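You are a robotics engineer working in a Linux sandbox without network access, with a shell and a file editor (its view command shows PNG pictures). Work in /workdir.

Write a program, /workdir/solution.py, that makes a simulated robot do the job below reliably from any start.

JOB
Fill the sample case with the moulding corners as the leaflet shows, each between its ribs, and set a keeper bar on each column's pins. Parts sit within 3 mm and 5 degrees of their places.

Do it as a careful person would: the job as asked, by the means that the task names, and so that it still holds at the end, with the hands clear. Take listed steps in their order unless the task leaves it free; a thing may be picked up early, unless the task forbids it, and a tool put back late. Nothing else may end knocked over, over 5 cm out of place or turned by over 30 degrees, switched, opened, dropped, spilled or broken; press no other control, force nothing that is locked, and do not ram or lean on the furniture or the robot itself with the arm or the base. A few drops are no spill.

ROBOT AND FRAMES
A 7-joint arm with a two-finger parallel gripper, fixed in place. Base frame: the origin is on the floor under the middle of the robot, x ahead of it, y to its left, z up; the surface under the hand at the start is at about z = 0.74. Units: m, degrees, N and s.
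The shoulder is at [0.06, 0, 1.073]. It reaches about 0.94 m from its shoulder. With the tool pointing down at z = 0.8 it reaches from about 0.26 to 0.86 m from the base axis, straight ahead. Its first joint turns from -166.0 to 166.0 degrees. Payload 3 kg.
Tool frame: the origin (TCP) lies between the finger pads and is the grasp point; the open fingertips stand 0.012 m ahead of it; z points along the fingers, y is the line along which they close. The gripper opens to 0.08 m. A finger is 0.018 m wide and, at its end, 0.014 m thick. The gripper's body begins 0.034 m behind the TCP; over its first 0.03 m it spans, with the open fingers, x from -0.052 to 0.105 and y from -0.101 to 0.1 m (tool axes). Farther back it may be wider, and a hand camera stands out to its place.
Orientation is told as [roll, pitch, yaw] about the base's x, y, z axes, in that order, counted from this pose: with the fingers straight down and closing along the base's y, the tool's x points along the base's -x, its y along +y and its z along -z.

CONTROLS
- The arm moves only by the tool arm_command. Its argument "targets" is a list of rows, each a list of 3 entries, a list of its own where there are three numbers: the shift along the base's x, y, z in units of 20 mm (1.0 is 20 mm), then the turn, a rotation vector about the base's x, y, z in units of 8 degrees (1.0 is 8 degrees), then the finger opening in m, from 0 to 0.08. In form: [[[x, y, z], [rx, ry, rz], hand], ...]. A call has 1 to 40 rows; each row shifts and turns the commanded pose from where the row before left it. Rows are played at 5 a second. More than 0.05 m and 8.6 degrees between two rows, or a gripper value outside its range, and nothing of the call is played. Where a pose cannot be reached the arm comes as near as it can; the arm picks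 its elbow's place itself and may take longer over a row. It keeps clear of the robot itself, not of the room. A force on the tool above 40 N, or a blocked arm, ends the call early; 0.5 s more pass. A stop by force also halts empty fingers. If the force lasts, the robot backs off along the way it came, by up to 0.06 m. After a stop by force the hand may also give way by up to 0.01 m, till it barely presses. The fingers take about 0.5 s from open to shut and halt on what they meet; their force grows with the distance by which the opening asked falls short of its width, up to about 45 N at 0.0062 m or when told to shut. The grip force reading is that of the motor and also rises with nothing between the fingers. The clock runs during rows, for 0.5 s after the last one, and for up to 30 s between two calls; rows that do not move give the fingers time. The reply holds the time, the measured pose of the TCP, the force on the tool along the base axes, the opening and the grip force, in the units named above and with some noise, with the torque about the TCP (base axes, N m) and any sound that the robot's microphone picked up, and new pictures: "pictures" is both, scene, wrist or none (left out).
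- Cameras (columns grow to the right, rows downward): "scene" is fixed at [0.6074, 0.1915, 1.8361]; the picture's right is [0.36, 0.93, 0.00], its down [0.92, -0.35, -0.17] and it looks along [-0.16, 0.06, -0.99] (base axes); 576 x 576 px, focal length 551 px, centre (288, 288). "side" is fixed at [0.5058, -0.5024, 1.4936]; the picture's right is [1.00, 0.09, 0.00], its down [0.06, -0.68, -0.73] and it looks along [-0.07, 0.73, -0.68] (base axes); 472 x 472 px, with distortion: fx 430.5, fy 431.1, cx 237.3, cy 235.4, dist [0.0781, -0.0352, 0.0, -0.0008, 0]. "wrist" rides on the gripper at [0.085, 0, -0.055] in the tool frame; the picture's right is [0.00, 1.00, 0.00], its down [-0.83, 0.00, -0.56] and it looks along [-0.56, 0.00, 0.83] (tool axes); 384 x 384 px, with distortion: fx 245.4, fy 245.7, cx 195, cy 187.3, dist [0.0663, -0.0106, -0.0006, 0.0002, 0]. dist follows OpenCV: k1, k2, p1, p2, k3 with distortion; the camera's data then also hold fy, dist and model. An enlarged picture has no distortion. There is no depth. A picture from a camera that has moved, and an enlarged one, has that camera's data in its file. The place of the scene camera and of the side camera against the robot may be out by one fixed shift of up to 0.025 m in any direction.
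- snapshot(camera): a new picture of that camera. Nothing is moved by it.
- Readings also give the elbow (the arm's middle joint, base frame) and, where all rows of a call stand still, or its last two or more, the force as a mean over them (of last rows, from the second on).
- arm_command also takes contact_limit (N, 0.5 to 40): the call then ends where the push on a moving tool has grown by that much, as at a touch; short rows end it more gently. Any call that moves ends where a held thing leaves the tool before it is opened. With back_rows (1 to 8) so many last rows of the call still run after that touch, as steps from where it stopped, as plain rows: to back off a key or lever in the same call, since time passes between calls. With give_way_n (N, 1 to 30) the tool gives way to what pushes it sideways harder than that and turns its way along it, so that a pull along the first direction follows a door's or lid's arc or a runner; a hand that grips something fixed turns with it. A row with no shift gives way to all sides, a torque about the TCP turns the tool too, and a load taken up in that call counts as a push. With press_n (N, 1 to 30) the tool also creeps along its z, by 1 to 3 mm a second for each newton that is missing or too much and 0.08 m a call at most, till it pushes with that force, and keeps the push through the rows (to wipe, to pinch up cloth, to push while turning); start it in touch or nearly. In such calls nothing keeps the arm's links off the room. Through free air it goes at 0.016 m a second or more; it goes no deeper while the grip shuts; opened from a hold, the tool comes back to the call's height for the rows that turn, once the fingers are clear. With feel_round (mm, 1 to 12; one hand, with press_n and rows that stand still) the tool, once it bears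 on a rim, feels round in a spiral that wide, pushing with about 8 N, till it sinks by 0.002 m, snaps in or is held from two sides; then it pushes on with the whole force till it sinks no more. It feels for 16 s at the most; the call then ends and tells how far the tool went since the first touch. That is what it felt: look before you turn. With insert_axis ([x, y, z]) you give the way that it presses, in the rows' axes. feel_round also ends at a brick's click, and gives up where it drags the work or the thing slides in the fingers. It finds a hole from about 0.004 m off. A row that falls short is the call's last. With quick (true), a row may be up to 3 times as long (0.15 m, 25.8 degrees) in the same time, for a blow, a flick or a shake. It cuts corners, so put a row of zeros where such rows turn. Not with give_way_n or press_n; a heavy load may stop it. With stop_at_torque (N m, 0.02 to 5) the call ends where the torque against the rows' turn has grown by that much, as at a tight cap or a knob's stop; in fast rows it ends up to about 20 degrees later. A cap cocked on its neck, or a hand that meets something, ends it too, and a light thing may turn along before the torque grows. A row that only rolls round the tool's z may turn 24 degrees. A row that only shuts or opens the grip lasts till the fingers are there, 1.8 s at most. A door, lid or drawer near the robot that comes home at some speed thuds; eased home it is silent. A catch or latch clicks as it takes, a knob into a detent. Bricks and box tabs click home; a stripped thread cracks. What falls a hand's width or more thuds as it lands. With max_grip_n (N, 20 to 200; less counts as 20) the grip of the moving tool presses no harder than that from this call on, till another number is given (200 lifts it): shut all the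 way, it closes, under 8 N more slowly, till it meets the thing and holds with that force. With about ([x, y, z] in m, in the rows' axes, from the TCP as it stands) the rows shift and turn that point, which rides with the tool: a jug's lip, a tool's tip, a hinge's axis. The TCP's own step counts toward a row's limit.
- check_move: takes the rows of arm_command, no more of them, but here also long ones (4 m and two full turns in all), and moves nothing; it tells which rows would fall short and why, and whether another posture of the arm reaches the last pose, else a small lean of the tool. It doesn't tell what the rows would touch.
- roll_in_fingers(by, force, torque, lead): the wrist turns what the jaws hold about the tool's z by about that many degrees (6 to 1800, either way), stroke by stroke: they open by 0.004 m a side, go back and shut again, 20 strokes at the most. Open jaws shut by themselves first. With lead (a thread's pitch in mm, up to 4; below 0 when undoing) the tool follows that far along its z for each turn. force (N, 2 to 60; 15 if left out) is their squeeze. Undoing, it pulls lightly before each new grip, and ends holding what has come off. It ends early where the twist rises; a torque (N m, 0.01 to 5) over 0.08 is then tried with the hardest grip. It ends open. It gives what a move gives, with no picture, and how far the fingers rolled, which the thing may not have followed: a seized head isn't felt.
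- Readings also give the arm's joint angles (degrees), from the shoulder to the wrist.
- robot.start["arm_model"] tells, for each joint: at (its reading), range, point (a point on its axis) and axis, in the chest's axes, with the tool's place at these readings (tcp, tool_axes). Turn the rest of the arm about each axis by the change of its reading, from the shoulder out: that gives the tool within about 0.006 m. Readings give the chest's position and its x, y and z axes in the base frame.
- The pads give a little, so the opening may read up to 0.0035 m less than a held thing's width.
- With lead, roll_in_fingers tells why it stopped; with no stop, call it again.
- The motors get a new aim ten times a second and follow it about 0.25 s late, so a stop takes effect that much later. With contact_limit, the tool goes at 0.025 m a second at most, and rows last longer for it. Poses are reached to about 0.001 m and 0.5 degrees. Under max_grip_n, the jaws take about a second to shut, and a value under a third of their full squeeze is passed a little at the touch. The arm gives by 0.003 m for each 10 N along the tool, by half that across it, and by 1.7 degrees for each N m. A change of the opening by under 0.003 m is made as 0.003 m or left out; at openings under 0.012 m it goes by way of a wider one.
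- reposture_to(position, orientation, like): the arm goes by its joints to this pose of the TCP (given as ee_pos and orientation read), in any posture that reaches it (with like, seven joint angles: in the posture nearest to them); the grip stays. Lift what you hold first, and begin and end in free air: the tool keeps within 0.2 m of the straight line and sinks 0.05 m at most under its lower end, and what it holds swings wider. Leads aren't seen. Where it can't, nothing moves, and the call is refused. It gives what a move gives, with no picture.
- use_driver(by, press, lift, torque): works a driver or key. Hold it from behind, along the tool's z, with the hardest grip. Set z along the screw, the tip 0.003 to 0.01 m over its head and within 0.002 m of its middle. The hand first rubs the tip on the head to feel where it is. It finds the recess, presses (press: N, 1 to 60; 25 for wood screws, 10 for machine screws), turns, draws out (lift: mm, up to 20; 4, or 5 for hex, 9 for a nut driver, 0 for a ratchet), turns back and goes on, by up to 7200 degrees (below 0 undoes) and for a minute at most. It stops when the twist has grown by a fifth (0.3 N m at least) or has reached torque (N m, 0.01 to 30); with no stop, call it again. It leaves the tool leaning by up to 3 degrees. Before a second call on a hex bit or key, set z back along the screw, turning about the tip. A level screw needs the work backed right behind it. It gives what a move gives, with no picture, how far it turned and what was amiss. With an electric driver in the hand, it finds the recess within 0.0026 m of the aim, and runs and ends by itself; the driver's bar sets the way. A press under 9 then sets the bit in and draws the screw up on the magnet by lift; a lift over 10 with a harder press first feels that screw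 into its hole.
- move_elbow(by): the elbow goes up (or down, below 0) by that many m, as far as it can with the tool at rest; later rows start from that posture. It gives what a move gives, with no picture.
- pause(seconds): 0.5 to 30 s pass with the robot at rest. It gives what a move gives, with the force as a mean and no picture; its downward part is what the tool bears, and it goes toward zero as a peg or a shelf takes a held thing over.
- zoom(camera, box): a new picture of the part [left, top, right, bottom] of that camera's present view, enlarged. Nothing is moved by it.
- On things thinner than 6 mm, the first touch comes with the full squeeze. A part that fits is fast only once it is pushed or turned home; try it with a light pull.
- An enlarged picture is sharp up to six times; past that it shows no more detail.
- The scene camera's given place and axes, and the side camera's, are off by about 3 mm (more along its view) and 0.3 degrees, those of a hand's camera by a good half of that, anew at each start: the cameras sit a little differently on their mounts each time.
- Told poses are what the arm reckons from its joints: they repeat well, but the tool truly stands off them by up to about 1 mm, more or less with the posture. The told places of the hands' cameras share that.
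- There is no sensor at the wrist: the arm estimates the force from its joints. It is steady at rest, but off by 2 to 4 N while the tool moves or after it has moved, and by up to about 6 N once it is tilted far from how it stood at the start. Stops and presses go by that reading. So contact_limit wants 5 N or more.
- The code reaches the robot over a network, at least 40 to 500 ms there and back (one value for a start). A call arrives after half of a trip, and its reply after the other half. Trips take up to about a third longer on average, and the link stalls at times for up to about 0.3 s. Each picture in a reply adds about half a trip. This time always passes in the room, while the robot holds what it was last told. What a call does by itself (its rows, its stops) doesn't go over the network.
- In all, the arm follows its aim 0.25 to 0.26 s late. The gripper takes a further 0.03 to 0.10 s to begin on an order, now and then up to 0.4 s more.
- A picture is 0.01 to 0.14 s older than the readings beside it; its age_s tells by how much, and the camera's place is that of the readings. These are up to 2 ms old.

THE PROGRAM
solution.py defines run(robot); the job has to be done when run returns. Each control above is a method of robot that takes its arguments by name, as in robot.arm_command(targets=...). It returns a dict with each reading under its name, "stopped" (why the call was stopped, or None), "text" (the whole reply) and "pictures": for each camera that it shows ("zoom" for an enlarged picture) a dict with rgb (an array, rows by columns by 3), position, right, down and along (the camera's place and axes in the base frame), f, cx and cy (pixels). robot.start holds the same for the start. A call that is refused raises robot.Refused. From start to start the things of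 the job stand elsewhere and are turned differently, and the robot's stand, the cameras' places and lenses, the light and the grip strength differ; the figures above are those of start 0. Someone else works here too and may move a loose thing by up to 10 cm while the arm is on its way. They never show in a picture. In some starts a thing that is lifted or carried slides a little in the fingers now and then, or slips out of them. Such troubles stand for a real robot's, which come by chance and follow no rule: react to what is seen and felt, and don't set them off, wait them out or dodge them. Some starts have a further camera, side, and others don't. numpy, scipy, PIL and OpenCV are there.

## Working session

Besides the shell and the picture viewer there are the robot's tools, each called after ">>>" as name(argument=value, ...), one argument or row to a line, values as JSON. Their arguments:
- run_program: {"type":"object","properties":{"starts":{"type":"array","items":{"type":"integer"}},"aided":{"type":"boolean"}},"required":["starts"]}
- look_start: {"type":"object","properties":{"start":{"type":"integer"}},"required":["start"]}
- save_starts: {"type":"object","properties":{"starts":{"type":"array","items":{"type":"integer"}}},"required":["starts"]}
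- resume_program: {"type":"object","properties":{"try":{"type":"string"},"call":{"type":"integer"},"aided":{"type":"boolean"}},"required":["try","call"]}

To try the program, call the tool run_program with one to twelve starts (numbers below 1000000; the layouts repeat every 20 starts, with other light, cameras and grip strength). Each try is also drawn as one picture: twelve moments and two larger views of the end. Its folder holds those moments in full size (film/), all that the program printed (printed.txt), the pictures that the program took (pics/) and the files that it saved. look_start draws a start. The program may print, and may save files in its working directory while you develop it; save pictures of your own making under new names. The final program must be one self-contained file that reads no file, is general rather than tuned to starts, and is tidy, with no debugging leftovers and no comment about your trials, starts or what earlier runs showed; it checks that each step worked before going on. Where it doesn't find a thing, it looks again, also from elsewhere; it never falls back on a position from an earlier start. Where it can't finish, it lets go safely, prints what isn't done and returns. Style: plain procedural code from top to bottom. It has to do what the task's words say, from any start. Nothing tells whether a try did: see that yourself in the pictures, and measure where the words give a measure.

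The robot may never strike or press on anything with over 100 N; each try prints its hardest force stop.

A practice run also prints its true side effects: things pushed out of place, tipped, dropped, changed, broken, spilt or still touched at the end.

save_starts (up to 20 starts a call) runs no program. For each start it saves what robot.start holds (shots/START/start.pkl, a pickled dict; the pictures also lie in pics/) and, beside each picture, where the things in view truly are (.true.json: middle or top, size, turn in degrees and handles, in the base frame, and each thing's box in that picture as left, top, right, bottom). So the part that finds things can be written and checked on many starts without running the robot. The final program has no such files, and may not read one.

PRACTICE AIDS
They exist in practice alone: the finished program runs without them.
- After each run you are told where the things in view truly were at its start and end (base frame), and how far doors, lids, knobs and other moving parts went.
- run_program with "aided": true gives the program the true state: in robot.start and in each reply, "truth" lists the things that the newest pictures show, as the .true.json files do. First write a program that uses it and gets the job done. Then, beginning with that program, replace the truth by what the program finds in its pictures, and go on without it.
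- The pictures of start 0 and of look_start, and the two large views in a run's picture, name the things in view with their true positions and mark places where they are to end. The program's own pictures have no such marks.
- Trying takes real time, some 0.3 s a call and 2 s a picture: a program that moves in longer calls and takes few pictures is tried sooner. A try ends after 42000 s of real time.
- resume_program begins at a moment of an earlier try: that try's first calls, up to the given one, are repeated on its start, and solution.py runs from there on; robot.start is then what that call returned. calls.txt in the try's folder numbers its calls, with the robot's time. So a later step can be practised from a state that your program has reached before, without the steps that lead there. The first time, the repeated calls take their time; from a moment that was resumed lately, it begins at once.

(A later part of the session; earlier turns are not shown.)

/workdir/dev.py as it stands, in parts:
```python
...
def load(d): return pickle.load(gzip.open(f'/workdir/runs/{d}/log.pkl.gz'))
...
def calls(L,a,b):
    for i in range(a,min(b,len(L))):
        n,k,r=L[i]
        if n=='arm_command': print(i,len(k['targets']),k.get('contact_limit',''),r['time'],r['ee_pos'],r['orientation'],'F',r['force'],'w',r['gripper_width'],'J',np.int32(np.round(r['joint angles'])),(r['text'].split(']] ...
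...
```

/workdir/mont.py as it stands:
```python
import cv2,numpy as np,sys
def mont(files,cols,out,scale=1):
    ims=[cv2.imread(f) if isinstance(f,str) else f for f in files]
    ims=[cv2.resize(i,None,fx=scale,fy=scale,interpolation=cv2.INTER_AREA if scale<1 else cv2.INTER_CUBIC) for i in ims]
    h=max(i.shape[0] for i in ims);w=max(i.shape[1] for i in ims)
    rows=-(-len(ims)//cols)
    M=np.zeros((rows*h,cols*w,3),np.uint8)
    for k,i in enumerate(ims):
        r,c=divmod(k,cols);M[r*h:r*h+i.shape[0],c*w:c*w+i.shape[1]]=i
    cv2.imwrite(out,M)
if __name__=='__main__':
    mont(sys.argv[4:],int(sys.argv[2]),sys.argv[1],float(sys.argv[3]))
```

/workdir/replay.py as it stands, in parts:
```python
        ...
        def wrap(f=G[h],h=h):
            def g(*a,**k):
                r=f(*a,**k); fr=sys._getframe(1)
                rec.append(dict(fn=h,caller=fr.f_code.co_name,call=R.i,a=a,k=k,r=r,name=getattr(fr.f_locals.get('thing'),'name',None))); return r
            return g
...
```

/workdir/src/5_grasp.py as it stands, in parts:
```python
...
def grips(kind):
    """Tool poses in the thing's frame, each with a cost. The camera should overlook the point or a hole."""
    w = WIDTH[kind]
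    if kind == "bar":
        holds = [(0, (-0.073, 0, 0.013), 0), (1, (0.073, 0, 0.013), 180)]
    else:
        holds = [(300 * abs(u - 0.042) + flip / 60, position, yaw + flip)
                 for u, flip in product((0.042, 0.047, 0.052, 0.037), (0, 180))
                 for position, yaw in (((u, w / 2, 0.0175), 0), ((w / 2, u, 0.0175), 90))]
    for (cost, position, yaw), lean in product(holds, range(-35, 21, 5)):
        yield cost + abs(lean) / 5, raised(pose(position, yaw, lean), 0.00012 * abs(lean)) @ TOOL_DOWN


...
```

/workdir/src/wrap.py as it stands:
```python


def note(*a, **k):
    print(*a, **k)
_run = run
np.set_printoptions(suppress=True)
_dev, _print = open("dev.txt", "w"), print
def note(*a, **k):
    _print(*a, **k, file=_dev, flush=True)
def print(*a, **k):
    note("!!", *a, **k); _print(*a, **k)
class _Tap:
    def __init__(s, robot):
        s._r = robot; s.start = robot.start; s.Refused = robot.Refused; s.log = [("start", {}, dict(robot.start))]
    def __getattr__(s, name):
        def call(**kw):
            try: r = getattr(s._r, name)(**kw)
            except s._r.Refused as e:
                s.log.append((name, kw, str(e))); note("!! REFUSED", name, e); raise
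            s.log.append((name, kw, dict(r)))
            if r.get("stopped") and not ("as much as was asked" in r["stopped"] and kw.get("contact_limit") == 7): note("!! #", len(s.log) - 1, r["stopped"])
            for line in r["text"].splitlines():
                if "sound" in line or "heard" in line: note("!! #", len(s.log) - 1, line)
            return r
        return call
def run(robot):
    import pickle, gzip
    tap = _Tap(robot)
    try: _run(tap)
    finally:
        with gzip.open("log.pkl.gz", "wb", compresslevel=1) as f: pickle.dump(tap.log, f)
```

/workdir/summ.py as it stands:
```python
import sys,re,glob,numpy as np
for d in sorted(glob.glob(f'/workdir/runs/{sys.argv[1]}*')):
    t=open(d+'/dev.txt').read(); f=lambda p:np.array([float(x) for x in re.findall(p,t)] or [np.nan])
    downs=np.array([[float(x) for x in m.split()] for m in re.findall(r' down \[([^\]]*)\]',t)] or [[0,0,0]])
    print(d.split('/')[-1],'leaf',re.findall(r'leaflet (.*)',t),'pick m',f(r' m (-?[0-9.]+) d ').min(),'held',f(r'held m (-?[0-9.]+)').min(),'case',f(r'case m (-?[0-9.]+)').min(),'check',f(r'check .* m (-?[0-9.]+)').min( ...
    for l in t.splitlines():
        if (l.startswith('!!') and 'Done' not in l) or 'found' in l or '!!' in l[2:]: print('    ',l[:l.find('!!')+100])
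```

>>> run_program(
  starts=[0,7,10,11,12,15],
)

```text
start 0: the program ran to its end; ended at 621 s after 345 calls; force stops 0; side effects: none; picture: runs/013_start0/film.png
truly, at the start (base frame, m): flat black corner sample middle [0.231, 0.405, 0.76], turned -45.0 degrees; flat white corner sample middle [0.489, 0.032, 0.76], turned 135.0 degrees; flat gold corner sample middle [0.288, 0.462, 0.76], turned -45.0 degrees; flat red corner sample middle [0.547, 0.09, 0.76], turned -45.0 degrees; flat brown corner sample middle [0.27, 0.593, 0.76], turned -45.0 degrees; keeper bar middle [0.124, 0.565, 0.757], turned -45.0 degrees; round red corner sample middle [0.677, 0.072, 0.76], turned 135.0 degrees; round brown corner sample middle [0.174, 0.348, 0.76], turned -45.0 degrees; round black corner sample middle [0.659, 0.202, 0.76], turned -45.0 degrees; round gold corner sample middle [0.156, 0.479, 0.76], turned -45.0 degrees; round white corner sample middle [0.564, -0.042, 0.76], turned 135.0 degrees; keeper bar middle [0.697, -0.008, 0.757], turned -45.0 degrees; stepped white corner sample middle [0.212, 0.534, 0.76], turned -45.0 degrees; stepped gold corner sample middle [0.619, 0.014, 0.76], turned -45.0 degrees; stepped brown corner sample middle [0.342, 0.516, 0.76], turned -45.0 degrees; stepped black corner sample middle [0.101, 0.423, 0.76], turned 135.0 degrees
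truly, at the end (base frame, m): flat black corner sample middle [0.413, 0.413, 0.77], turned -45.0 degrees; flat white corner sample middle [0.379, 0.379, 0.77], turned -45.0 degrees; flat gold corner sample middle [0.345, 0.345, 0.77], turned -46.0 degrees; flat red corner sample middle [0.311, 0.311, 0.77], turned -45.0 degrees; flat brown corner sample middle [0.277, 0.277, 0.77], turned -45.0 degrees; keeper bar middle [0.344, 0.344, 0.785], turned -45.0 degrees; round red corner sample middle [0.483, 0.342, 0.77], turned -45.0 degrees; round brown corner sample middle [0.448, 0.307, 0.77], turned -45.0 degrees; round black corner sample middle [0.415, 0.273, 0.77], turned -45.0 degrees; round gold corner sample middle [0.381, 0.24, 0.77], turned -44.0 degrees; round white corner sample middle [0.347, 0.205, 0.77], turned -45.0 degrees; keeper bar middle [0.415, 0.274, 0.785], turned -45.0 degrees; stepped white corner sample middle [0.553, 0.269, 0.77], turned -45.0 degrees; stepped gold corner sample middle [0.519, 0.235, 0.77], turned -45.0 degrees; stepped brown corner sample middle [0.485, 0.201, 0.77], turned -45.0 degrees; stepped black corner sample middle [0.451, 0.168, 0.77], turned -45.0 degrees
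keeper bar for the round column: it slipped out of the fingers
Done: the 15 corners and the 3 keeper bars are in place.

start 7: the program ran to its end; ended at 661 s after 360 calls; force stops 0; side effects: none; picture: runs/013_start7/film.png
truly, at the start (base frame, m): flat black corner sample middle [0.231, 0.476, 0.76], turned -45.0 degrees; flat white corner sample middle [0.489, 0.102, 0.76], turned 135.0 degrees; flat gold corner sample middle [0.288, 0.533, 0.76], turned -45.0 degrees; flat red corner sample middle [0.547, 0.161, 0.76], turned -45.0 degrees; flat brown corner sample middle [0.27, 0.663, 0.76], turned -45.0 degrees; keeper bar middle [0.124, 0.636, 0.757], turned -45.0 degrees; round red corner sample middle [0.677, 0.142, 0.76], turned 135.0 degrees; round brown corner sample middle [0.174, 0.418, 0.76], turned -45.0 degrees; round black corner sample middle [0.659, 0.273, 0.76], turned -45.0 degrees; round gold corner sample middle [0.156, 0.549, 0.76], turned -45.0 degrees; round white corner sample middle [0.564, 0.029, 0.76], turned 135.0 degrees; keeper bar middle [0.697, 0.063, 0.757], turned -45.0 degrees; stepped white corner sample middle [0.212, 0.605, 0.76], turned -45.0 degrees; stepped gold corner sample middle [0.619, 0.084, 0.76], turned -45.0 degrees; stepped brown corner sample middle [0.342, 0.587, 0.76], turned -45.0 degrees; stepped black corner sample middle [0.101, 0.494, 0.76], turned 135.0 degrees
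truly, at the end (base frame, m): flat black corner sample middle [0.413, 0.483, 0.77], turned -45.0 degrees; flat white corner sample middle [0.379, 0.449, 0.77], turned -45.0 degrees; flat gold corner sample middle [0.345, 0.415, 0.77], turned -45.0 degrees; flat red corner sample middle [0.311, 0.381, 0.77], turned -45.0 degrees; flat brown corner sample middle [0.278, 0.347, 0.77], turned -45.0 degrees; keeper bar middle [0.345, 0.414, 0.785], turned -45.0 degrees; round red corner sample middle [0.482, 0.412, 0.77], turned -45.0 degrees; round brown corner sample middle [0.449, 0.377, 0.77], turned -45.0 degrees; round black corner sample middle [0.415, 0.344, 0.77], turned -45.0 degrees; round gold corner sample middle [0.381, 0.31, 0.77], turned -45.0 degrees; round white corner sample middle [0.347, 0.276, 0.77], turned -45.0 degrees; keeper bar middle [0.415, 0.344, 0.785], turned -45.0 degrees; stepped white corner sample middle [0.553, 0.341, 0.77], turned -45.0 degrees; stepped gold corner sample middle [0.519, 0.306, 0.77], turned -45.0 degrees; stepped brown corner sample middle [0.486, 0.272, 0.77], turned -45.0 degrees; stepped black corner sample middle [0.451, 0.238, 0.77], turned -45.0 degrees
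flat white corner: the fingers met something on the way down
Done: the 15 corners and the 3 keeper bars are in place.

start 10: the program ran to its end; ended at 636 s after 336 calls; force stops 0; side effects: none; picture: runs/013_start10/film.png
truly, at the start (base frame, m): flat black corner sample middle [0.196, 0.511, 0.76], turned -45.0 degrees; flat white corner sample middle [0.453, 0.138, 0.76], turned 135.0 degrees; flat gold corner sample middle [0.253, 0.568, 0.76], turned -45.0 degrees; flat red corner sample middle [0.511, 0.196, 0.76], turned -45.0 degrees; flat brown corner sample middle [0.235, 0.699, 0.76], turned -45.0 degrees; keeper bar middle [0.088, 0.671, 0.757], turned -45.0 degrees; round red corner sample middle [0.642, 0.178, 0.76], turned 135.0 degrees; round brown corner sample middle [0.138, 0.454, 0.76], turned -45.0 degrees; round black corner sample middle [0.623, 0.308, 0.76], turned -45.0 degrees; round gold corner sample middle [0.121, 0.585, 0.76], turned -45.0 degrees; round white corner sample middle [0.528, 0.065, 0.76], turned 135.0 degrees; keeper bar middle [0.661, 0.098, 0.757], turned -45.0 degrees; stepped white corner sample middle [0.176, 0.64, 0.76], turned -45.0 degrees; stepped gold corner sample middle [0.584, 0.12, 0.76], turned -45.0 degrees; stepped brown corner sample middle [0.307, 0.622, 0.76], turned -45.0 degrees; stepped black corner sample middle [0.066, 0.529, 0.76], turned 135.0 degrees
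truly, at the end (base frame, m): flat black corner sample middle [0.378, 0.519, 0.77], turned -45.0 degrees; flat white corner sample middle [0.343, 0.484, 0.77], turned -45.0 degrees; flat gold corner sample middle [0.31, 0.45, 0.77], turned -45.0 degrees; flat red corner sample middle [0.276, 0.417, 0.77], turned -45.0 degrees; flat brown corner sample middle [0.242, 0.383, 0.77], turned -45.0 degrees; keeper bar middle [0.309, 0.45, 0.785], turned -45.0 degrees; round red corner sample middle [0.448, 0.447, 0.77], turned -46.0 degrees; round brown corner sample middle [0.413, 0.413, 0.77], turned -45.0 degrees; round black corner sample middle [0.38, 0.379, 0.77], turned -45.0 degrees; round gold corner sample middle [0.345, 0.345, 0.77], turned -44.0 degrees; round white corner sample middle [0.311, 0.311, 0.77], turned -45.0 degrees; keeper bar middle [0.38, 0.378, 0.785], turned -45.0 degrees; stepped white corner sample middle [0.517, 0.376, 0.77], turned -45.0 degrees; stepped gold corner sample middle [0.484, 0.341, 0.77], turned -45.0 degrees; stepped brown corner sample middle [0.449, 0.307, 0.77], turned -45.0 degrees; stepped black corner sample middle [0.415, 0.274, 0.77], turned -45.0 degrees
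flat gold corner: the jaws closed to 0 mm
Done: the 15 corners and the 3 keeper bars are in place.

start 11: the program ran to its end; ended at 641 s after 328 calls; force stops 0; side effects: none; picture: runs/013_start11/film.png
truly, at the start (base frame, m): flat black corner sample middle [0.231, 0.476, 0.76], turned -45.0 degrees; flat white corner sample middle [0.476, 0.096, 0.76], turned -125.0 degrees; flat gold corner sample middle [0.288, 0.533, 0.76], turned -45.0 degrees; flat red corner sample middle [0.547, 0.161, 0.76], turned -45.0 degrees; flat brown corner sample middle [0.27, 0.663, 0.76], turned -45.0 degrees; keeper bar middle [0.124, 0.636, 0.757], turned -45.0 degrees; round red corner sample middle [0.677, 0.142, 0.76], turned 135.0 degrees; round brown corner sample middle [0.174, 0.418, 0.76], turned -45.0 degrees; round black corner sample middle [0.659, 0.273, 0.76], turned -45.0 degrees; round gold corner sample middle [0.156, 0.549, 0.76], turned -45.0 degrees; round white corner sample middle [0.564, 0.029, 0.76], turned 135.0 degrees; keeper bar middle [0.697, 0.063, 0.757], turned -45.0 degrees; stepped white corner sample middle [0.212, 0.605, 0.76], turned -45.0 degrees; stepped gold corner sample middle [0.619, 0.084, 0.76], turned -45.0 degrees; stepped brown corner sample middle [0.342, 0.587, 0.76], turned -45.0 degrees; stepped black corner sample middle [0.101, 0.494, 0.76], turned 135.0 degrees
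truly, at the end (base frame, m): flat black corner sample middle [0.414, 0.483, 0.77], turned -45.0 degrees; flat white corner sample middle [0.379, 0.45, 0.77], turned -45.0 degrees; flat gold corner sample middle [0.345, 0.416, 0.77], turned -45.0 degrees; flat red corner sample middle [0.311, 0.382, 0.77], turned -45.0 degrees; flat brown corner sample middle [0.277, 0.348, 0.77], turned -45.0 degrees; keeper bar middle [0.345, 0.415, 0.785], turned -45.0 degrees; round red corner sample middle [0.483, 0.412, 0.77], turned -45.0 degrees; round brown corner sample middle [0.448, 0.378, 0.77], turned -45.0 degrees; round black corner sample middle [0.415, 0.344, 0.77], turned -45.0 degrees; round gold corner sample middle [0.381, 0.31, 0.77], turned -45.0 degrees; round white corner sample middle [0.347, 0.276, 0.77], turned -45.0 degrees; keeper bar middle [0.416, 0.344, 0.785], turned -45.0 degrees; stepped white corner sample middle [0.553, 0.34, 0.77], turned -45.0 degrees; stepped gold corner sample middle [0.518, 0.306, 0.77], turned -45.0 degrees; stepped brown corner sample middle [0.484, 0.273, 0.77], turned -45.0 degrees; stepped black corner sample middle [0.451, 0.239, 0.77], turned -45.0 degrees
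round white corner: the jaws closed to 0 mm
Done: the 15 corners and the 3 keeper bars are in place.

start 12: the program ran to its end; ended at 733 s after 383 calls; force stops 0; side effects: none; picture: runs/013_start12/film.png
truly, at the start (base frame, m): flat black corner sample middle [0.231, 0.405, 0.76], turned -45.0 degrees; flat white corner sample middle [0.489, 0.032, 0.76], turned 135.0 degrees; flat gold corner sample middle [0.288, 0.462, 0.76], turned -45.0 degrees; flat red corner sample middle [0.547, 0.09, 0.76], turned -45.0 degrees; flat brown corner sample middle [0.27, 0.593, 0.76], turned -45.0 degrees; keeper bar middle [0.124, 0.565, 0.757], turned -45.0 degrees; round red corner sample middle [0.677, 0.072, 0.76], turned 135.0 degrees; round brown corner sample middle [0.174, 0.348, 0.76], turned -45.0 degrees; round black corner sample middle [0.69, 0.187, 0.76], turned -56.0 degrees; round gold corner sample middle [0.156, 0.479, 0.76], turned -45.0 degrees; round white corner sample middle [0.564, -0.042, 0.76], turned 135.0 degrees; keeper bar middle [0.697, -0.008, 0.757], turned -45.0 degrees; stepped white corner sample middle [0.212, 0.534, 0.76], turned -45.0 degrees; stepped gold corner sample middle [0.619, 0.014, 0.76], turned -45.0 degrees; stepped brown corner sample middle [0.342, 0.516, 0.76], turned -45.0 degrees; stepped black corner sample middle [0.101, 0.423, 0.76], turned 135.0 degrees
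truly, at the end (base frame, m): flat black corner sample middle [0.413, 0.413, 0.77], turned -45.0 degrees; flat white corner sample middle [0.38, 0.378, 0.77], turned -45.0 degrees; flat gold corner sample middle [0.345, 0.345, 0.77], turned -45.0 degrees; flat red corner sample middle [0.312, 0.311, 0.77], turned -46.0 degrees; flat brown corner sample middle [0.278, 0.276, 0.77], turned -45.0 degrees; keeper bar middle [0.344, 0.344, 0.785], turned -45.0 degrees; round red corner sample middle [0.484, 0.341, 0.77], turned -45.0 degrees; round brown corner sample middle [0.449, 0.307, 0.77], turned -45.0 degrees; round black corner sample middle [0.415, 0.272, 0.77], turned -46.0 degrees; round gold corner sample middle [0.381, 0.239, 0.77], turned -45.0 degrees; round white corner sample middle [0.347, 0.205, 0.77], turned -45.0 degrees; keeper bar middle [0.415, 0.273, 0.785], turned -45.0 degrees; stepped white corner sample middle [0.553, 0.27, 0.77], turned -45.0 degrees; stepped gold corner sample middle [0.519, 0.236, 0.77], turned -45.0 degrees; stepped brown corner sample middle [0.485, 0.201, 0.77], turned -45.0 degrees; stepped black corner sample middle [0.451, 0.167, 0.77], turned -45.0 degrees
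flat black corner: the fingers met something on the way down
round white corner: it has slid too far in the fingers
stepped white corner: it slipped out of the fingers
keeper bar for the round column: it slipped out of the fingers
Done: the 15 corners and the 3 keeper bars are in place.

start 15: the program ran to its end; ended at 616 s after 337 calls; force stops 0; side effects: none; picture: runs/013_start15/film.png
truly, at the start (base frame, m): flat black corner sample middle [0.196, 0.511, 0.76], turned -45.0 degrees; flat white corner sample middle [0.453, 0.138, 0.76], turned 135.0 degrees; flat gold corner sample middle [0.253, 0.568, 0.76], turned -45.0 degrees; flat red corner sample middle [0.511, 0.196, 0.76], turned -45.0 degrees; flat brown corner sample middle [0.235, 0.699, 0.76], turned -45.0 degrees; keeper bar middle [0.088, 0.671, 0.757], turned -45.0 degrees; round red corner sample middle [0.642, 0.178, 0.76], turned 135.0 degrees; round brown corner sample middle [0.138, 0.454, 0.76], turned -45.0 degrees; round black corner sample middle [0.623, 0.308, 0.76], turned -45.0 degrees; round gold corner sample middle [0.121, 0.585, 0.76], turned -45.0 degrees; round white corner sample middle [0.528, 0.065, 0.76], turned 135.0 degrees; keeper bar middle [0.661, 0.098, 0.757], turned -45.0 degrees; stepped white corner sample middle [0.176, 0.64, 0.76], turned -45.0 degrees; stepped gold corner sample middle [0.584, 0.12, 0.76], turned -45.0 degrees; stepped brown corner sample middle [0.307, 0.622, 0.76], turned -45.0 degrees; stepped black corner sample middle [0.066, 0.529, 0.76], turned 135.0 degrees
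truly, at the end (base frame, m): flat black corner sample middle [0.378, 0.519, 0.77], turned -45.0 degrees; flat white corner sample middle [0.344, 0.485, 0.77], turned -45.0 degrees; flat gold corner sample middle [0.31, 0.452, 0.77], turned -45.0 degrees; flat red corner sample middle [0.276, 0.417, 0.77], turned -45.0 degrees; flat brown corner sample middle [0.242, 0.383, 0.77], turned -45.0 degrees; keeper bar middle [0.309, 0.45, 0.785], turned -45.0 degrees; round red corner sample middle [0.447, 0.448, 0.77], turned -45.0 degrees; round brown corner sample middle [0.413, 0.413, 0.77], turned -45.0 degrees; round black corner sample middle [0.38, 0.38, 0.77], turned -45.0 degrees; round gold corner sample middle [0.345, 0.345, 0.77], turned -45.0 degrees; round white corner sample middle [0.311, 0.312, 0.77], turned -45.0 degrees; keeper bar middle [0.379, 0.38, 0.785], turned -45.0 degrees; stepped white corner sample middle [0.517, 0.376, 0.77], turned -45.0 degrees; stepped gold corner sample middle [0.483, 0.342, 0.77], turned -45.0 degrees; stepped brown corner sample middle [0.45, 0.308, 0.77], turned -45.0 degrees; stepped black corner sample middle [0.415, 0.274, 0.77], turned -45.0 degrees
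round white corner: the jaws closed to 0 mm
Done: the 15 corners and the 3 keeper bars are in place.
```

```bash
cd /workdir; python summ.py 013 | grep -v unwound
```

```text
013_start0 leaf ['1.54 True'] pick m 0.6 held 0.5 case 0.46 check 0.46 off 1.7 steer 0.7 descents 19 blocked 1 
     !! # 272 stopped in row 17: the force on the tool changed by as much as was asked; the commanded pos
     !! # 290 stopped in row 11: the held thing left the tool; the commanded pose is now the measured one
     !! keeper bar for the round column: it slipped out of the fingers
        found [  -1.5 -287.   -10.5] yaw -0.6 tilt 0.0 0.84
013_start10 leaf ['0.62 True'] pick m 0.56 held 0.48 case 0.39 check 0.37 off 1.8 steer 0.8 descents 18 blocked 0 
     !! flat gold corner: the jaws closed to 0 mm
        found [ 19.9 248.6 -11.2] yaw 137.5 tilt 1.3 0.86
013_start11 leaf ['1.58 True'] pick m 0.59 held 0.48 case 0.47 check 0.43 off 1.8 steer 0.6 descents 18 blocked 0 
     !! round white corner: the jaws closed to 0 mm
        found [-142.6 -273.8   -9.2] yaw -44.6 tilt 0.6 0.81
013_start12 leaf ['0.64 True'] pick m 0.55 held 0.45 case 0.47 check 0.42 off 2.0 steer 1.0 descents 18 blocked 0 
     !! # 28 stopped in row 15: the force on the tool changed by as much as was asked; the commanded pose
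     !! flat black corner: the fingers met something on the way down
        found [-37.8 233.3  -9.3] yaw 134.7 tilt 0.8 0.68
     !! round white corner: it has slid too far in the fingers
        found [ 27.4 224.3  -8.7] yaw 134.6 tilt 0.8 0.81
     !! # 210 stopped in row 5: the held thing left the tool; the commanded pose is now the measured one
     !! stepped white corner: it slipped out of the fingers
        found [ 60.5 346.  -10.2] yaw 139.4 tilt 0.4 0.68
     !! # 326 stopped in row 10: the held thing left the tool; the commanded pose is now the measured one
     !! keeper bar for the round column: it slipped out of the fingers
        found [  -1.2 -310.2  -10.8] yaw 0.2 tilt 0.1 0.83
013_start15 leaf ['1.62 True'] pick m 0.57 held 0.51 case 0.46 check 0.46 off 2.1 steer 1.0 descents 18 blocked 0 
     !! round white corner: the jaws closed to 0 mm
        found [-126.3 -282.8   -9.6] yaw -47.5 tilt 0.5 0.81
     !! # 170 stopped in row 16: the force on the tool changed by as much as was asked; the commanded pos
     !! # 274 stopped in row 17: the force on the tool changed by as much as was asked; the commanded pos
013_start7 leaf ['1.5 True'] pick m 0.56 held 0.55 case 0.0 check 0.43 off 354.6 steer 0.7 descents 19 blocked 0 
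     !! # 43 stopped in row 15: the force on the tool changed by as much as was asked; the commanded pose
     !! flat white corner: the fingers met something on the way down
        found [-115.7 -243.3  -10.8] yaw -46.9 tilt 1.4 0.79
        found [ -70.  -223.    -9.7] yaw 135.1 tilt 1.3 0.82
```

```bash
cd /workdir && grep -B3 -A5 "# 170" runs/013_start15/dev.txt | cut -c1-160; grep -B3 -A8 "slid too" runs/013_start12/dev.txt | cut -c1-160;  grep -A14 "flat white corner: the f" runs/013_start7/dev.txt | cut -c1-160; python -c "
from dev import *
L=load('013_start15'); calls(L,168,174)
L=load('013_start7'); calls(L,41,45)
L=load('013_start12'); calls(L,26,30)"
```

```text
!! round white corner: the jaws closed to 0 mm
   found [-126.3 -282.8   -9.6] yaw -47.5 tilt 0.5 0.81
round white corner [-126.4 -282.4   -9.7] yaw -47.5 tilt 0.3 m 0.84 d 0.5 grip [42.  9. 19.] 0.0 15.0 0.023
!! # 170 stopped in row 16: the force on the tool changed by as much as was asked; the commanded pose now lies on the row's line, as far along as the tool got
   w 16.9 held m 0.66 [ 1.2 -0.1  2.1] [ 0.3  0.4 -0.1]
   w 16.9 held m 0.65 [1.2 0.2 2. ] [0.3 0.4 0.1]
   case m 0.56 [-0.2 -0.2 -0.2] [0. 0. 0.] steer 0.6 down [-0.1  0.2  0.5] [ 0.  -0.1 -0. ]
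   check round white corner m 0.66 off 0.5 [ 0.5 -0.1  0.2] [0.1 0.1 0. ]
!! unwound [42.9, -3.1, 7.3, 139.8, 0.2, 43.4, 5.1]
!! unwound [35.9, -10.7, 1.5, 148.7, 0.6, 41.9, -8.0]
round white corner [-146.9 -328.1   -9.6] yaw -45.0 tilt 0.4 m 0.85 d 0.4 grip [42.  9. 18.] 0.0 0.0 0.036
   w 16.6 held m 0.64 [ 8.5 -0.3 11.8] [  0.6 -44.4  -0.7]
!! round white corner: it has slid too far in the fingers
   found [ 27.4 224.3  -8.7] yaw 134.6 tilt 0.8 0.81
round white corner [ 27.4 224.6  -9.2] yaw 134.6 tilt 0.9 m 0.76 d 0.7 grip [42.  9. 18.] 0.0 0.0 0.036
   w 16.8 held m 0.59 [ 0.1 -0.4 -0.1] [-0.  -0.1  0.1]
   w 16.8 held m 0.73 [ 0.2 -0.2 -0.3] [-0.1 -0.1  0.3]
   case m 0.64 [ 0.1  0.4 -0. ] [-0.   0.   0.1] steer 0.4 down [-0.  -0.3  0.8] [ 0.1 -0.2 -0.1]
   check round white corner m 0.62 off 0.5 [0.5 0.  0.1] [0.  0.  0.1]
!! unwound [36.0, -10.8, 1.4, 148.9, 0.3, 41.9, -8.0]
stepped white corner [ 70.9 328.  -10.1] yaw 135.0 tilt 0.4 m 0.73 d 0.4 grip [42. 11. 18.] 0.0 0.0 0.04
!! flat white corner: the fingers met something on the way down
   found [-115.7 -243.3  -10.8] yaw -46.9 tilt 1.4 0.79
flat white corner [-115.9 -243.5  -10.2] yaw -46.6 tilt 0.8 m 0.80 d 0.8 grip [ 7. 42. 18.] 90.0 0.0 0.029
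   w 13.1 held m 0.57 [ 0.1 -0.4  0.2] [ 0.  -0.  -0.1]
   w 13.1 held m 0.73 [ 0.1 -0.1  0.2] [ 0.1 -0.1 -0. ]
   case m 0.00 [0. 0. 0.] [ 0. -0. -0.] steer 0.2 down [ 0.1 -0.  -0.1] [ 0.1  0.  -0.1]
   check flat white corner m 0.87 off 354.6 [-125.2  331.6  -10. ] [-0.   0.  -0.1]
   found [ -70.  -223.    -9.7] yaw 135.1 tilt 1.3 0.82
flat white corner [ -70.2 -223.1  -10.5] yaw 135.3 tilt 0.8 m 0.79 d 1.1 grip [37.  7. 18.] 0.0 0.0 0.032
   w 13.1 held m 0.68 [ 0.5 -0.3  1. ] [-0.3 -4.5 -0.2]
   w 13.1 held m 0.75 [ 0.5 -0.   1.1] [-0.3 -4.5 -0.2]
   case m 0.50 [ 0.2 -0.2 -0. ] [ 0. -0.  0.] steer 0.4 down [ 0.4 -0.2  0. ] [ 0.3 -0.1  0.2]
   check flat white corner m 0.68 off 0.4 [ 0.3 -0.1 -0. ] [ 0.  -0.1 -0.1]
flat gold corner [ 69.9 223.3 -10.7] yaw 135.1 tilt 0.4 m 0.86 d 1.0 grip [42.  7. 18.] 0.0 0.0 0.032
   w 13.1 held m 0.73 [ 0.1 -0.3  0.1] [-0.4 -3.4 -0.3]
168 21  306.8 [0.5325, 0.0964, 0.8431] [0.2, -14.4, -2.2] F [-0.3, 0.1, -0.7] w 0.0233 J [ 28  13 -15 149  -2   4  18] 
170 16 8 311.0 [0.5323, 0.0976, 0.7745] [0.1, -14.8, -2.6] F [0.9, 0.8, -0.9] w 0.0232 J [ 23  26 -10 146   0  -6  17] stopped in row 16: the force on the tool changed by as much as was asked; the commanded pose now lies on the row's line, as far along as the tool got
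171 1  311.9 [0.5323, 0.0976, 0.7745] [0.1, -14.8, -2.6] F [1.0, 0.6, -1.0] w 0.0169 J [ 23  26 -10 146   0  -6  17] 
172 39  320.4 [0.2878, 0.3222, 0.8262] [0.0, -15.0, -179.9] F [0.1, -0.4, -1.9] w 0.0169 J [ -29   35   71  148  -39   38 -103] 
41 27  77.0 [0.5133, 0.0899, 0.8419] [0.6, 0.1, -0.1] F [0.4, 0.5, 0.1] w 0.032 J [  0  12  10 145  -3  24  13] 
43 16 8 80.8 [0.5112, 0.0903, 0.7803] [0.4, -0.4, 0.1] F [-0.6, 1.0, 1.9] w 0.032 J [  3  22   6 144  -8  14  17] stopped in row 15: the force on the tool changed by as much as was asked; the commanded pose now lies on the row's line, as far along as the tool got
44 6  82.6 [0.5112, 0.0901, 0.8426] [0.3, -0.5, 0.0] F [1.2, 0.4, -0.2] w 0.032 J [  1  11  10 146  -4  23  14] 
26 21  51.8 [0.2093, 0.417, 0.8422] [-0.4, 0.0, -179.0] F [-1.4, 0.3, -0.4] w 0.0322 J [ 26  12  41 148 -20  24 -96] 
28 16 8 55.8 [0.21, 0.4184, 0.7806] [-0.3, 0.1, -179.6] F [0.8, 0.2, 0.7] w 0.0322 J [ 36  24  27 144 -37  17 -83] stopped in row 15: the force on the tool changed by as much as was asked; the commanded pose now lies on the row's line, as far along as the tool got
29 6  57.6 [0.2096, 0.4184, 0.8418] [-0.5, -0.2, -180.0] F [0.0, -0.2, -1.0] w 0.0322 J [ 25  13  42 148 -21  24 -95] 
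```

```bash
cd /workdir && sed -i 's/(-0.073, 0, 0.013), 0), (1, (0.073, 0, 0.013)/(-0.073, 0, 0.0145), 0), (1, (0.073, 0, 0.0145)/' src/5_grasp.py && cat > src/stress.py <<'E'

_bring, _install, _rng, _dropped = bring_over, install, np.random.default_rng(), set()
def bring_over(job, thing, goal, height):
    if thing.name in _dropped: return _bring(job, thing, goal, height)
    _dropped.add(thing.name)
    real = job.robot
    class Drop:
        def arm_command(s, targets, **kw):
            k = int(_rng.integers(4, min(len(targets), 38)))
            real.arm_command(targets=targets[:k] + [[r[0], r[1], job.width + 0.008] for r in targets[k:k + 2]])
            r = dict(real.arm_command(targets=[[[0, 0, .7], [0, 0, 0], job.width + .008]] * 2 + [[[0, 0, 0], [0, 0, 0], 0.0]])); r["stopped"] = "drop"
            note("!! DROP", thing.name, k, "of", len(targets), "call", len(real.log)); return r
    job.robot = Drop()
    try: return _bring(job, thing, goal, height)
    finally: job.robot = real
def install(job, thing):
    if getattr(thing, "given_up", 0): return
    try: _install(job, thing)
    except Unfinished as e:
        print("GAVE UP", e, len(job.robot.log)); thing.given_up = 1
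def install_all(job, things):
    for thing in things: install(job, thing)
    things = [t for t in things if not getattr(t, "given_up", 0)]
    if things and not _inspect(job, things):
        for thing in things: install(job, thing)
_inspect = inspect
def inspect(job, things): return True
_p2 = print
def print(*a, **k):
    (note("!!", *a, **k) if "slipped" in str(a[0]) else _p2(*a, **k))
E
cat > build.sh <<'E'
#!/bin/bash
cd /workdir
if [ "$1" = final ]; then cat src/[1-9]_*.py | grep -v '#DEV$' > solution.py; else cat src/[1-9]_*.py src/wrap.py > solution.py; fi
if [ "$1" = stress ]; then cat src/stress.py >> solution.py; fi
python -c "import ast;ast.parse(open('solution.py').read())"; wc -l solution.py
E
./build.sh stress
```

```text
1091 solution.py
```

>>> run_program(
  starts=[16,17],
  aided=true,
)

```text
start 16: the program ran to its end; ended at 3060 s after 1648 calls; force stops 0; side effects: none; picture: runs/014_start16/film.png
truly, at the start (base frame, m): flat black corner sample middle [0.55, 0.173, 0.76], turned -90.0 degrees; flat white corner sample middle [0.468, -0.273, 0.76], turned 90.0 degrees; flat gold corner sample middle [0.63, 0.173, 0.76], turned -90.0 degrees; flat red corner sample middle [0.55, -0.273, 0.76], turned -90.0 degrees; flat brown corner sample middle [0.71, 0.278, 0.76], turned -90.0 degrees; keeper bar middle [0.587, 0.362, 0.757], turned -90.0 degrees; round red corner sample middle [0.629, -0.378, 0.76], turned 90.0 degrees; round brown corner sample middle [0.469, 0.173, 0.76], turned -90.0 degrees; round black corner sample middle [0.709, -0.273, 0.76], turned -90.0 degrees; round gold corner sample middle [0.549, 0.278, 0.76], turned -90.0 degrees; round white corner sample middle [0.469, -0.378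, 0.76], turned 90.0 degrees; keeper bar middle [0.587, -0.448, 0.757], turned -90.0 degrees; stepped white corner sample middle [0.627, 0.278, 0.76], turned -90.0 degrees; stepped gold corner sample middle [0.547, -0.378, 0.76], turned -90.0 degrees; stepped brown corner sample middle [0.707, 0.173, 0.76], turned -90.0 degrees; stepped black corner sample middle [0.471, 0.278, 0.76], turned 90.0 degrees
truly, at the end (base frame, m): flat black corner sample middle [0.685, 0.111, 0.774], turned -73.0 degrees; flat white corner sample middle [0.508, -0.288, 0.76], turned 136.0 degrees; flat gold corner sample middle [0.589, 0.05, 0.77], turned -90.0 degrees; flat red corner sample middle [0.551, -0.276, 0.76], turned -86.0 degrees; flat brown corner sample middle [0.491, 0.05, 0.77], turned -90.0 degrees; keeper bar middle [0.587, 0.05, 0.785], turned -90.0 degrees; round red corner sample middle [0.596, 0.193, 0.76], turned 93.0 degrees; round brown corner sample middle [0.634, -0.05, 0.77], turned -90.0 degrees; round black corner sample middle [0.587, -0.05, 0.77], turned -90.0 degrees; round gold corner sample middle [0.538, -0.05, 0.77], turned -90.0 degrees; round white corner sample middle [0.491, -0.05, 0.77], turned -90.0 degrees; keeper bar middle [0.587, -0.05, 0.785], turned -90.0 degrees; stepped white corner sample middle [0.682, -0.15, 0.77], turned -90.0 degrees; stepped gold corner sample middle [0.634, -0.15, 0.77], turned -90.0 degrees; stepped brown corner sample middle [0.585, -0.151, 0.77], turned -90.0 degrees; stepped black corner sample middle [0.538, -0.15, 0.77], turned -90.0 degrees
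GAVE UP the flat black corner is nowhere to be seen 129
flat white corner: the hand finds no room to take it
flat white corner: the hand finds no room to take it
flat white corner: the hand finds no room to take it
flat white corner: the hand finds no room to take it
flat white corner: the hand finds no room to take it
flat white corner: the hand finds no room to take it
flat white corner: the hand finds no room to take it
flat white corner: the hand finds no room to take it
flat white corner: the hand finds no room to take it
GAVE UP the flat white corner could not be seated 926
flat red corner: the fingers met something on the way down
flat red corner: the fingers met something on the way down
flat red corner: the fingers met something on the way down
flat red corner: the fingers met something on the way down
flat red corner: the fingers met something on the way down
flat red corner: the fingers met something on the way down
flat red corner: the fingers met something on the way down
flat red corner: the fingers met something on the way down
flat red corner: the fingers met something on the way down
flat red corner: the fingers met something on the way down
GAVE UP the flat red corner could not be seated 1087
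round red corner: it has slid too far in the fingers
round red corner: it is no longer where it was
round red corner: it is no longer where it was
round red corner: it is no longer where it was
round red corner: it is no longer where it was
round red corner: it is no longer where it was
round red corner: it is no longer where it was
round red corner: it is no longer where it was
round red corner: it is no longer where it was
GAVE UP the round red corner could not be seated 1242
round white corner: it has slid too far in the fingers
stepped white corner: the hand finds no room to take it
stepped white corner: the hand finds no room to take it
Done: the 15 corners and the 3 keeper bars are in place.

start 17: the program ran to its end; ended at 2406 s after 1164 calls; force stops 0; side effects: none; picture: runs/014_start17/film.png
truly, at the start (base frame, m): flat black corner sample middle [0.6, 0.173, 0.76], turned -90.0 degrees; flat white corner sample middle [0.518, -0.273, 0.76], turned 90.0 degrees; flat gold corner sample middle [0.68, 0.173, 0.76], turned -90.0 degrees; flat red corner sample middle [0.6, -0.273, 0.76], turned -90.0 degrees; flat brown corner sample middle [0.76, 0.278, 0.76], turned -90.0 degrees; keeper bar middle [0.637, 0.362, 0.757], turned -90.0 degrees; round red corner sample middle [0.679, -0.378, 0.76], turned 90.0 degrees; round brown corner sample middle [0.519, 0.173, 0.76], turned -90.0 degrees; round black corner sample middle [0.759, -0.273, 0.76], turned -90.0 degrees; round gold corner sample middle [0.599, 0.278, 0.76], turned -90.0 degrees; round white corner sample middle [0.519, -0.378, 0.76], turned 90.0 degrees; keeper bar middle [0.637, -0.448, 0.757], turned -90.0 degrees; stepped white corner sample middle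 [0.677, 0.278, 0.76], turned -90.0 degrees; stepped gold corner sample middle [0.597, -0.378, 0.76], turned -90.0 degrees; stepped brown corner sample middle [0.757, 0.173, 0.76], turned -90.0 degrees; stepped black corner sample middle [0.521, 0.278, 0.76], turned 90.0 degrees
truly, at the end (base frame, m): flat black corner sample middle [0.734, 0.049, 0.77], turned -90.0 degrees; flat white corner sample middle [0.686, 0.05, 0.77], turned -89.0 degrees; flat gold corner sample middle [0.638, 0.049, 0.77], turned -90.0 degrees; flat red corner sample middle [0.59, 0.05, 0.77], turned -89.0 degrees; flat brown corner sample middle [0.543, 0.05, 0.77], turned -90.0 degrees; keeper bar middle [0.638, 0.099, 0.775], turned -90.0 degrees; round red corner sample middle [0.732, -0.049, 0.77], turned -90.0 degrees; round brown corner sample middle [0.685, -0.049, 0.77], turned -89.0 degrees; round black corner sample middle [0.636, -0.05, 0.77], turned -90.0 degrees; round gold corner sample middle [0.588, -0.05, 0.77], turned -90.0 degrees; round white corner sample middle [0.54, -0.05, 0.77], turned -90.0 degrees; keeper bar middle [0.637, 0.051, 0.785], turned -90.0 degrees; stepped white corner sample middle [0.731, -0.149, 0.77], turned -90.0 degrees; stepped gold corner sample middle [0.684, -0.149, 0.77], turned -90.0 degrees; stepped brown corner sample middle [0.635, -0.149, 0.77], turned -90.0 degrees; stepped black corner sample middle [0.587, -0.15, 0.77], turned -90.0 degrees
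flat black corner: it cannot be made out in the fingers
flat white corner: it cannot be made out in the fingers
flat red corner: the fingers met something on the way down
flat red corner: the fingers met something on the way down
flat red corner: the fingers met something on the way down
round gold corner: it has slid too far in the fingers
round white corner: it has slid too far in the fingers
stepped brown corner: the fingers met something on the way down
keeper bar for the flat column: the jaws closed to 0 mm
keeper bar for the round column: the hand finds no room to take it
keeper bar for the round column: the hand finds no room to take it
keeper bar for the round column: the hand finds no room to take it
keeper bar for the round column: the hand finds no room to take it
keeper bar for the round column: the hand finds no room to take it
keeper bar for the round column: the hand finds no room to take it
keeper bar for the round column: the hand finds no room to take it
keeper bar for the round column: the hand finds no room to take it
keeper bar for the round column: the hand finds no room to take it
GAVE UP the keeper bar for the round column could not be seated 916
keeper bar for the stepped column: it is no longer where it was
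keeper bar for the stepped column: the hand finds no room to take it
keeper bar for the stepped column: it is no longer where it was
keeper bar for the stepped column: the hand finds no room to take it
keeper bar for the stepped column: it is no longer where it was
keeper bar for the stepped column: it is no longer where it was
keeper bar for the stepped column: it is no longer where it was
keeper bar for the stepped column: the hand finds no room to take it
keeper bar for the stepped column: it is no longer where it was
keeper bar for the stepped column: the hand finds no room to take it
GAVE UP the keeper bar for the stepped column could not be seated 1156
Done: the 15 corners and the 3 keeper bars are in place.
```

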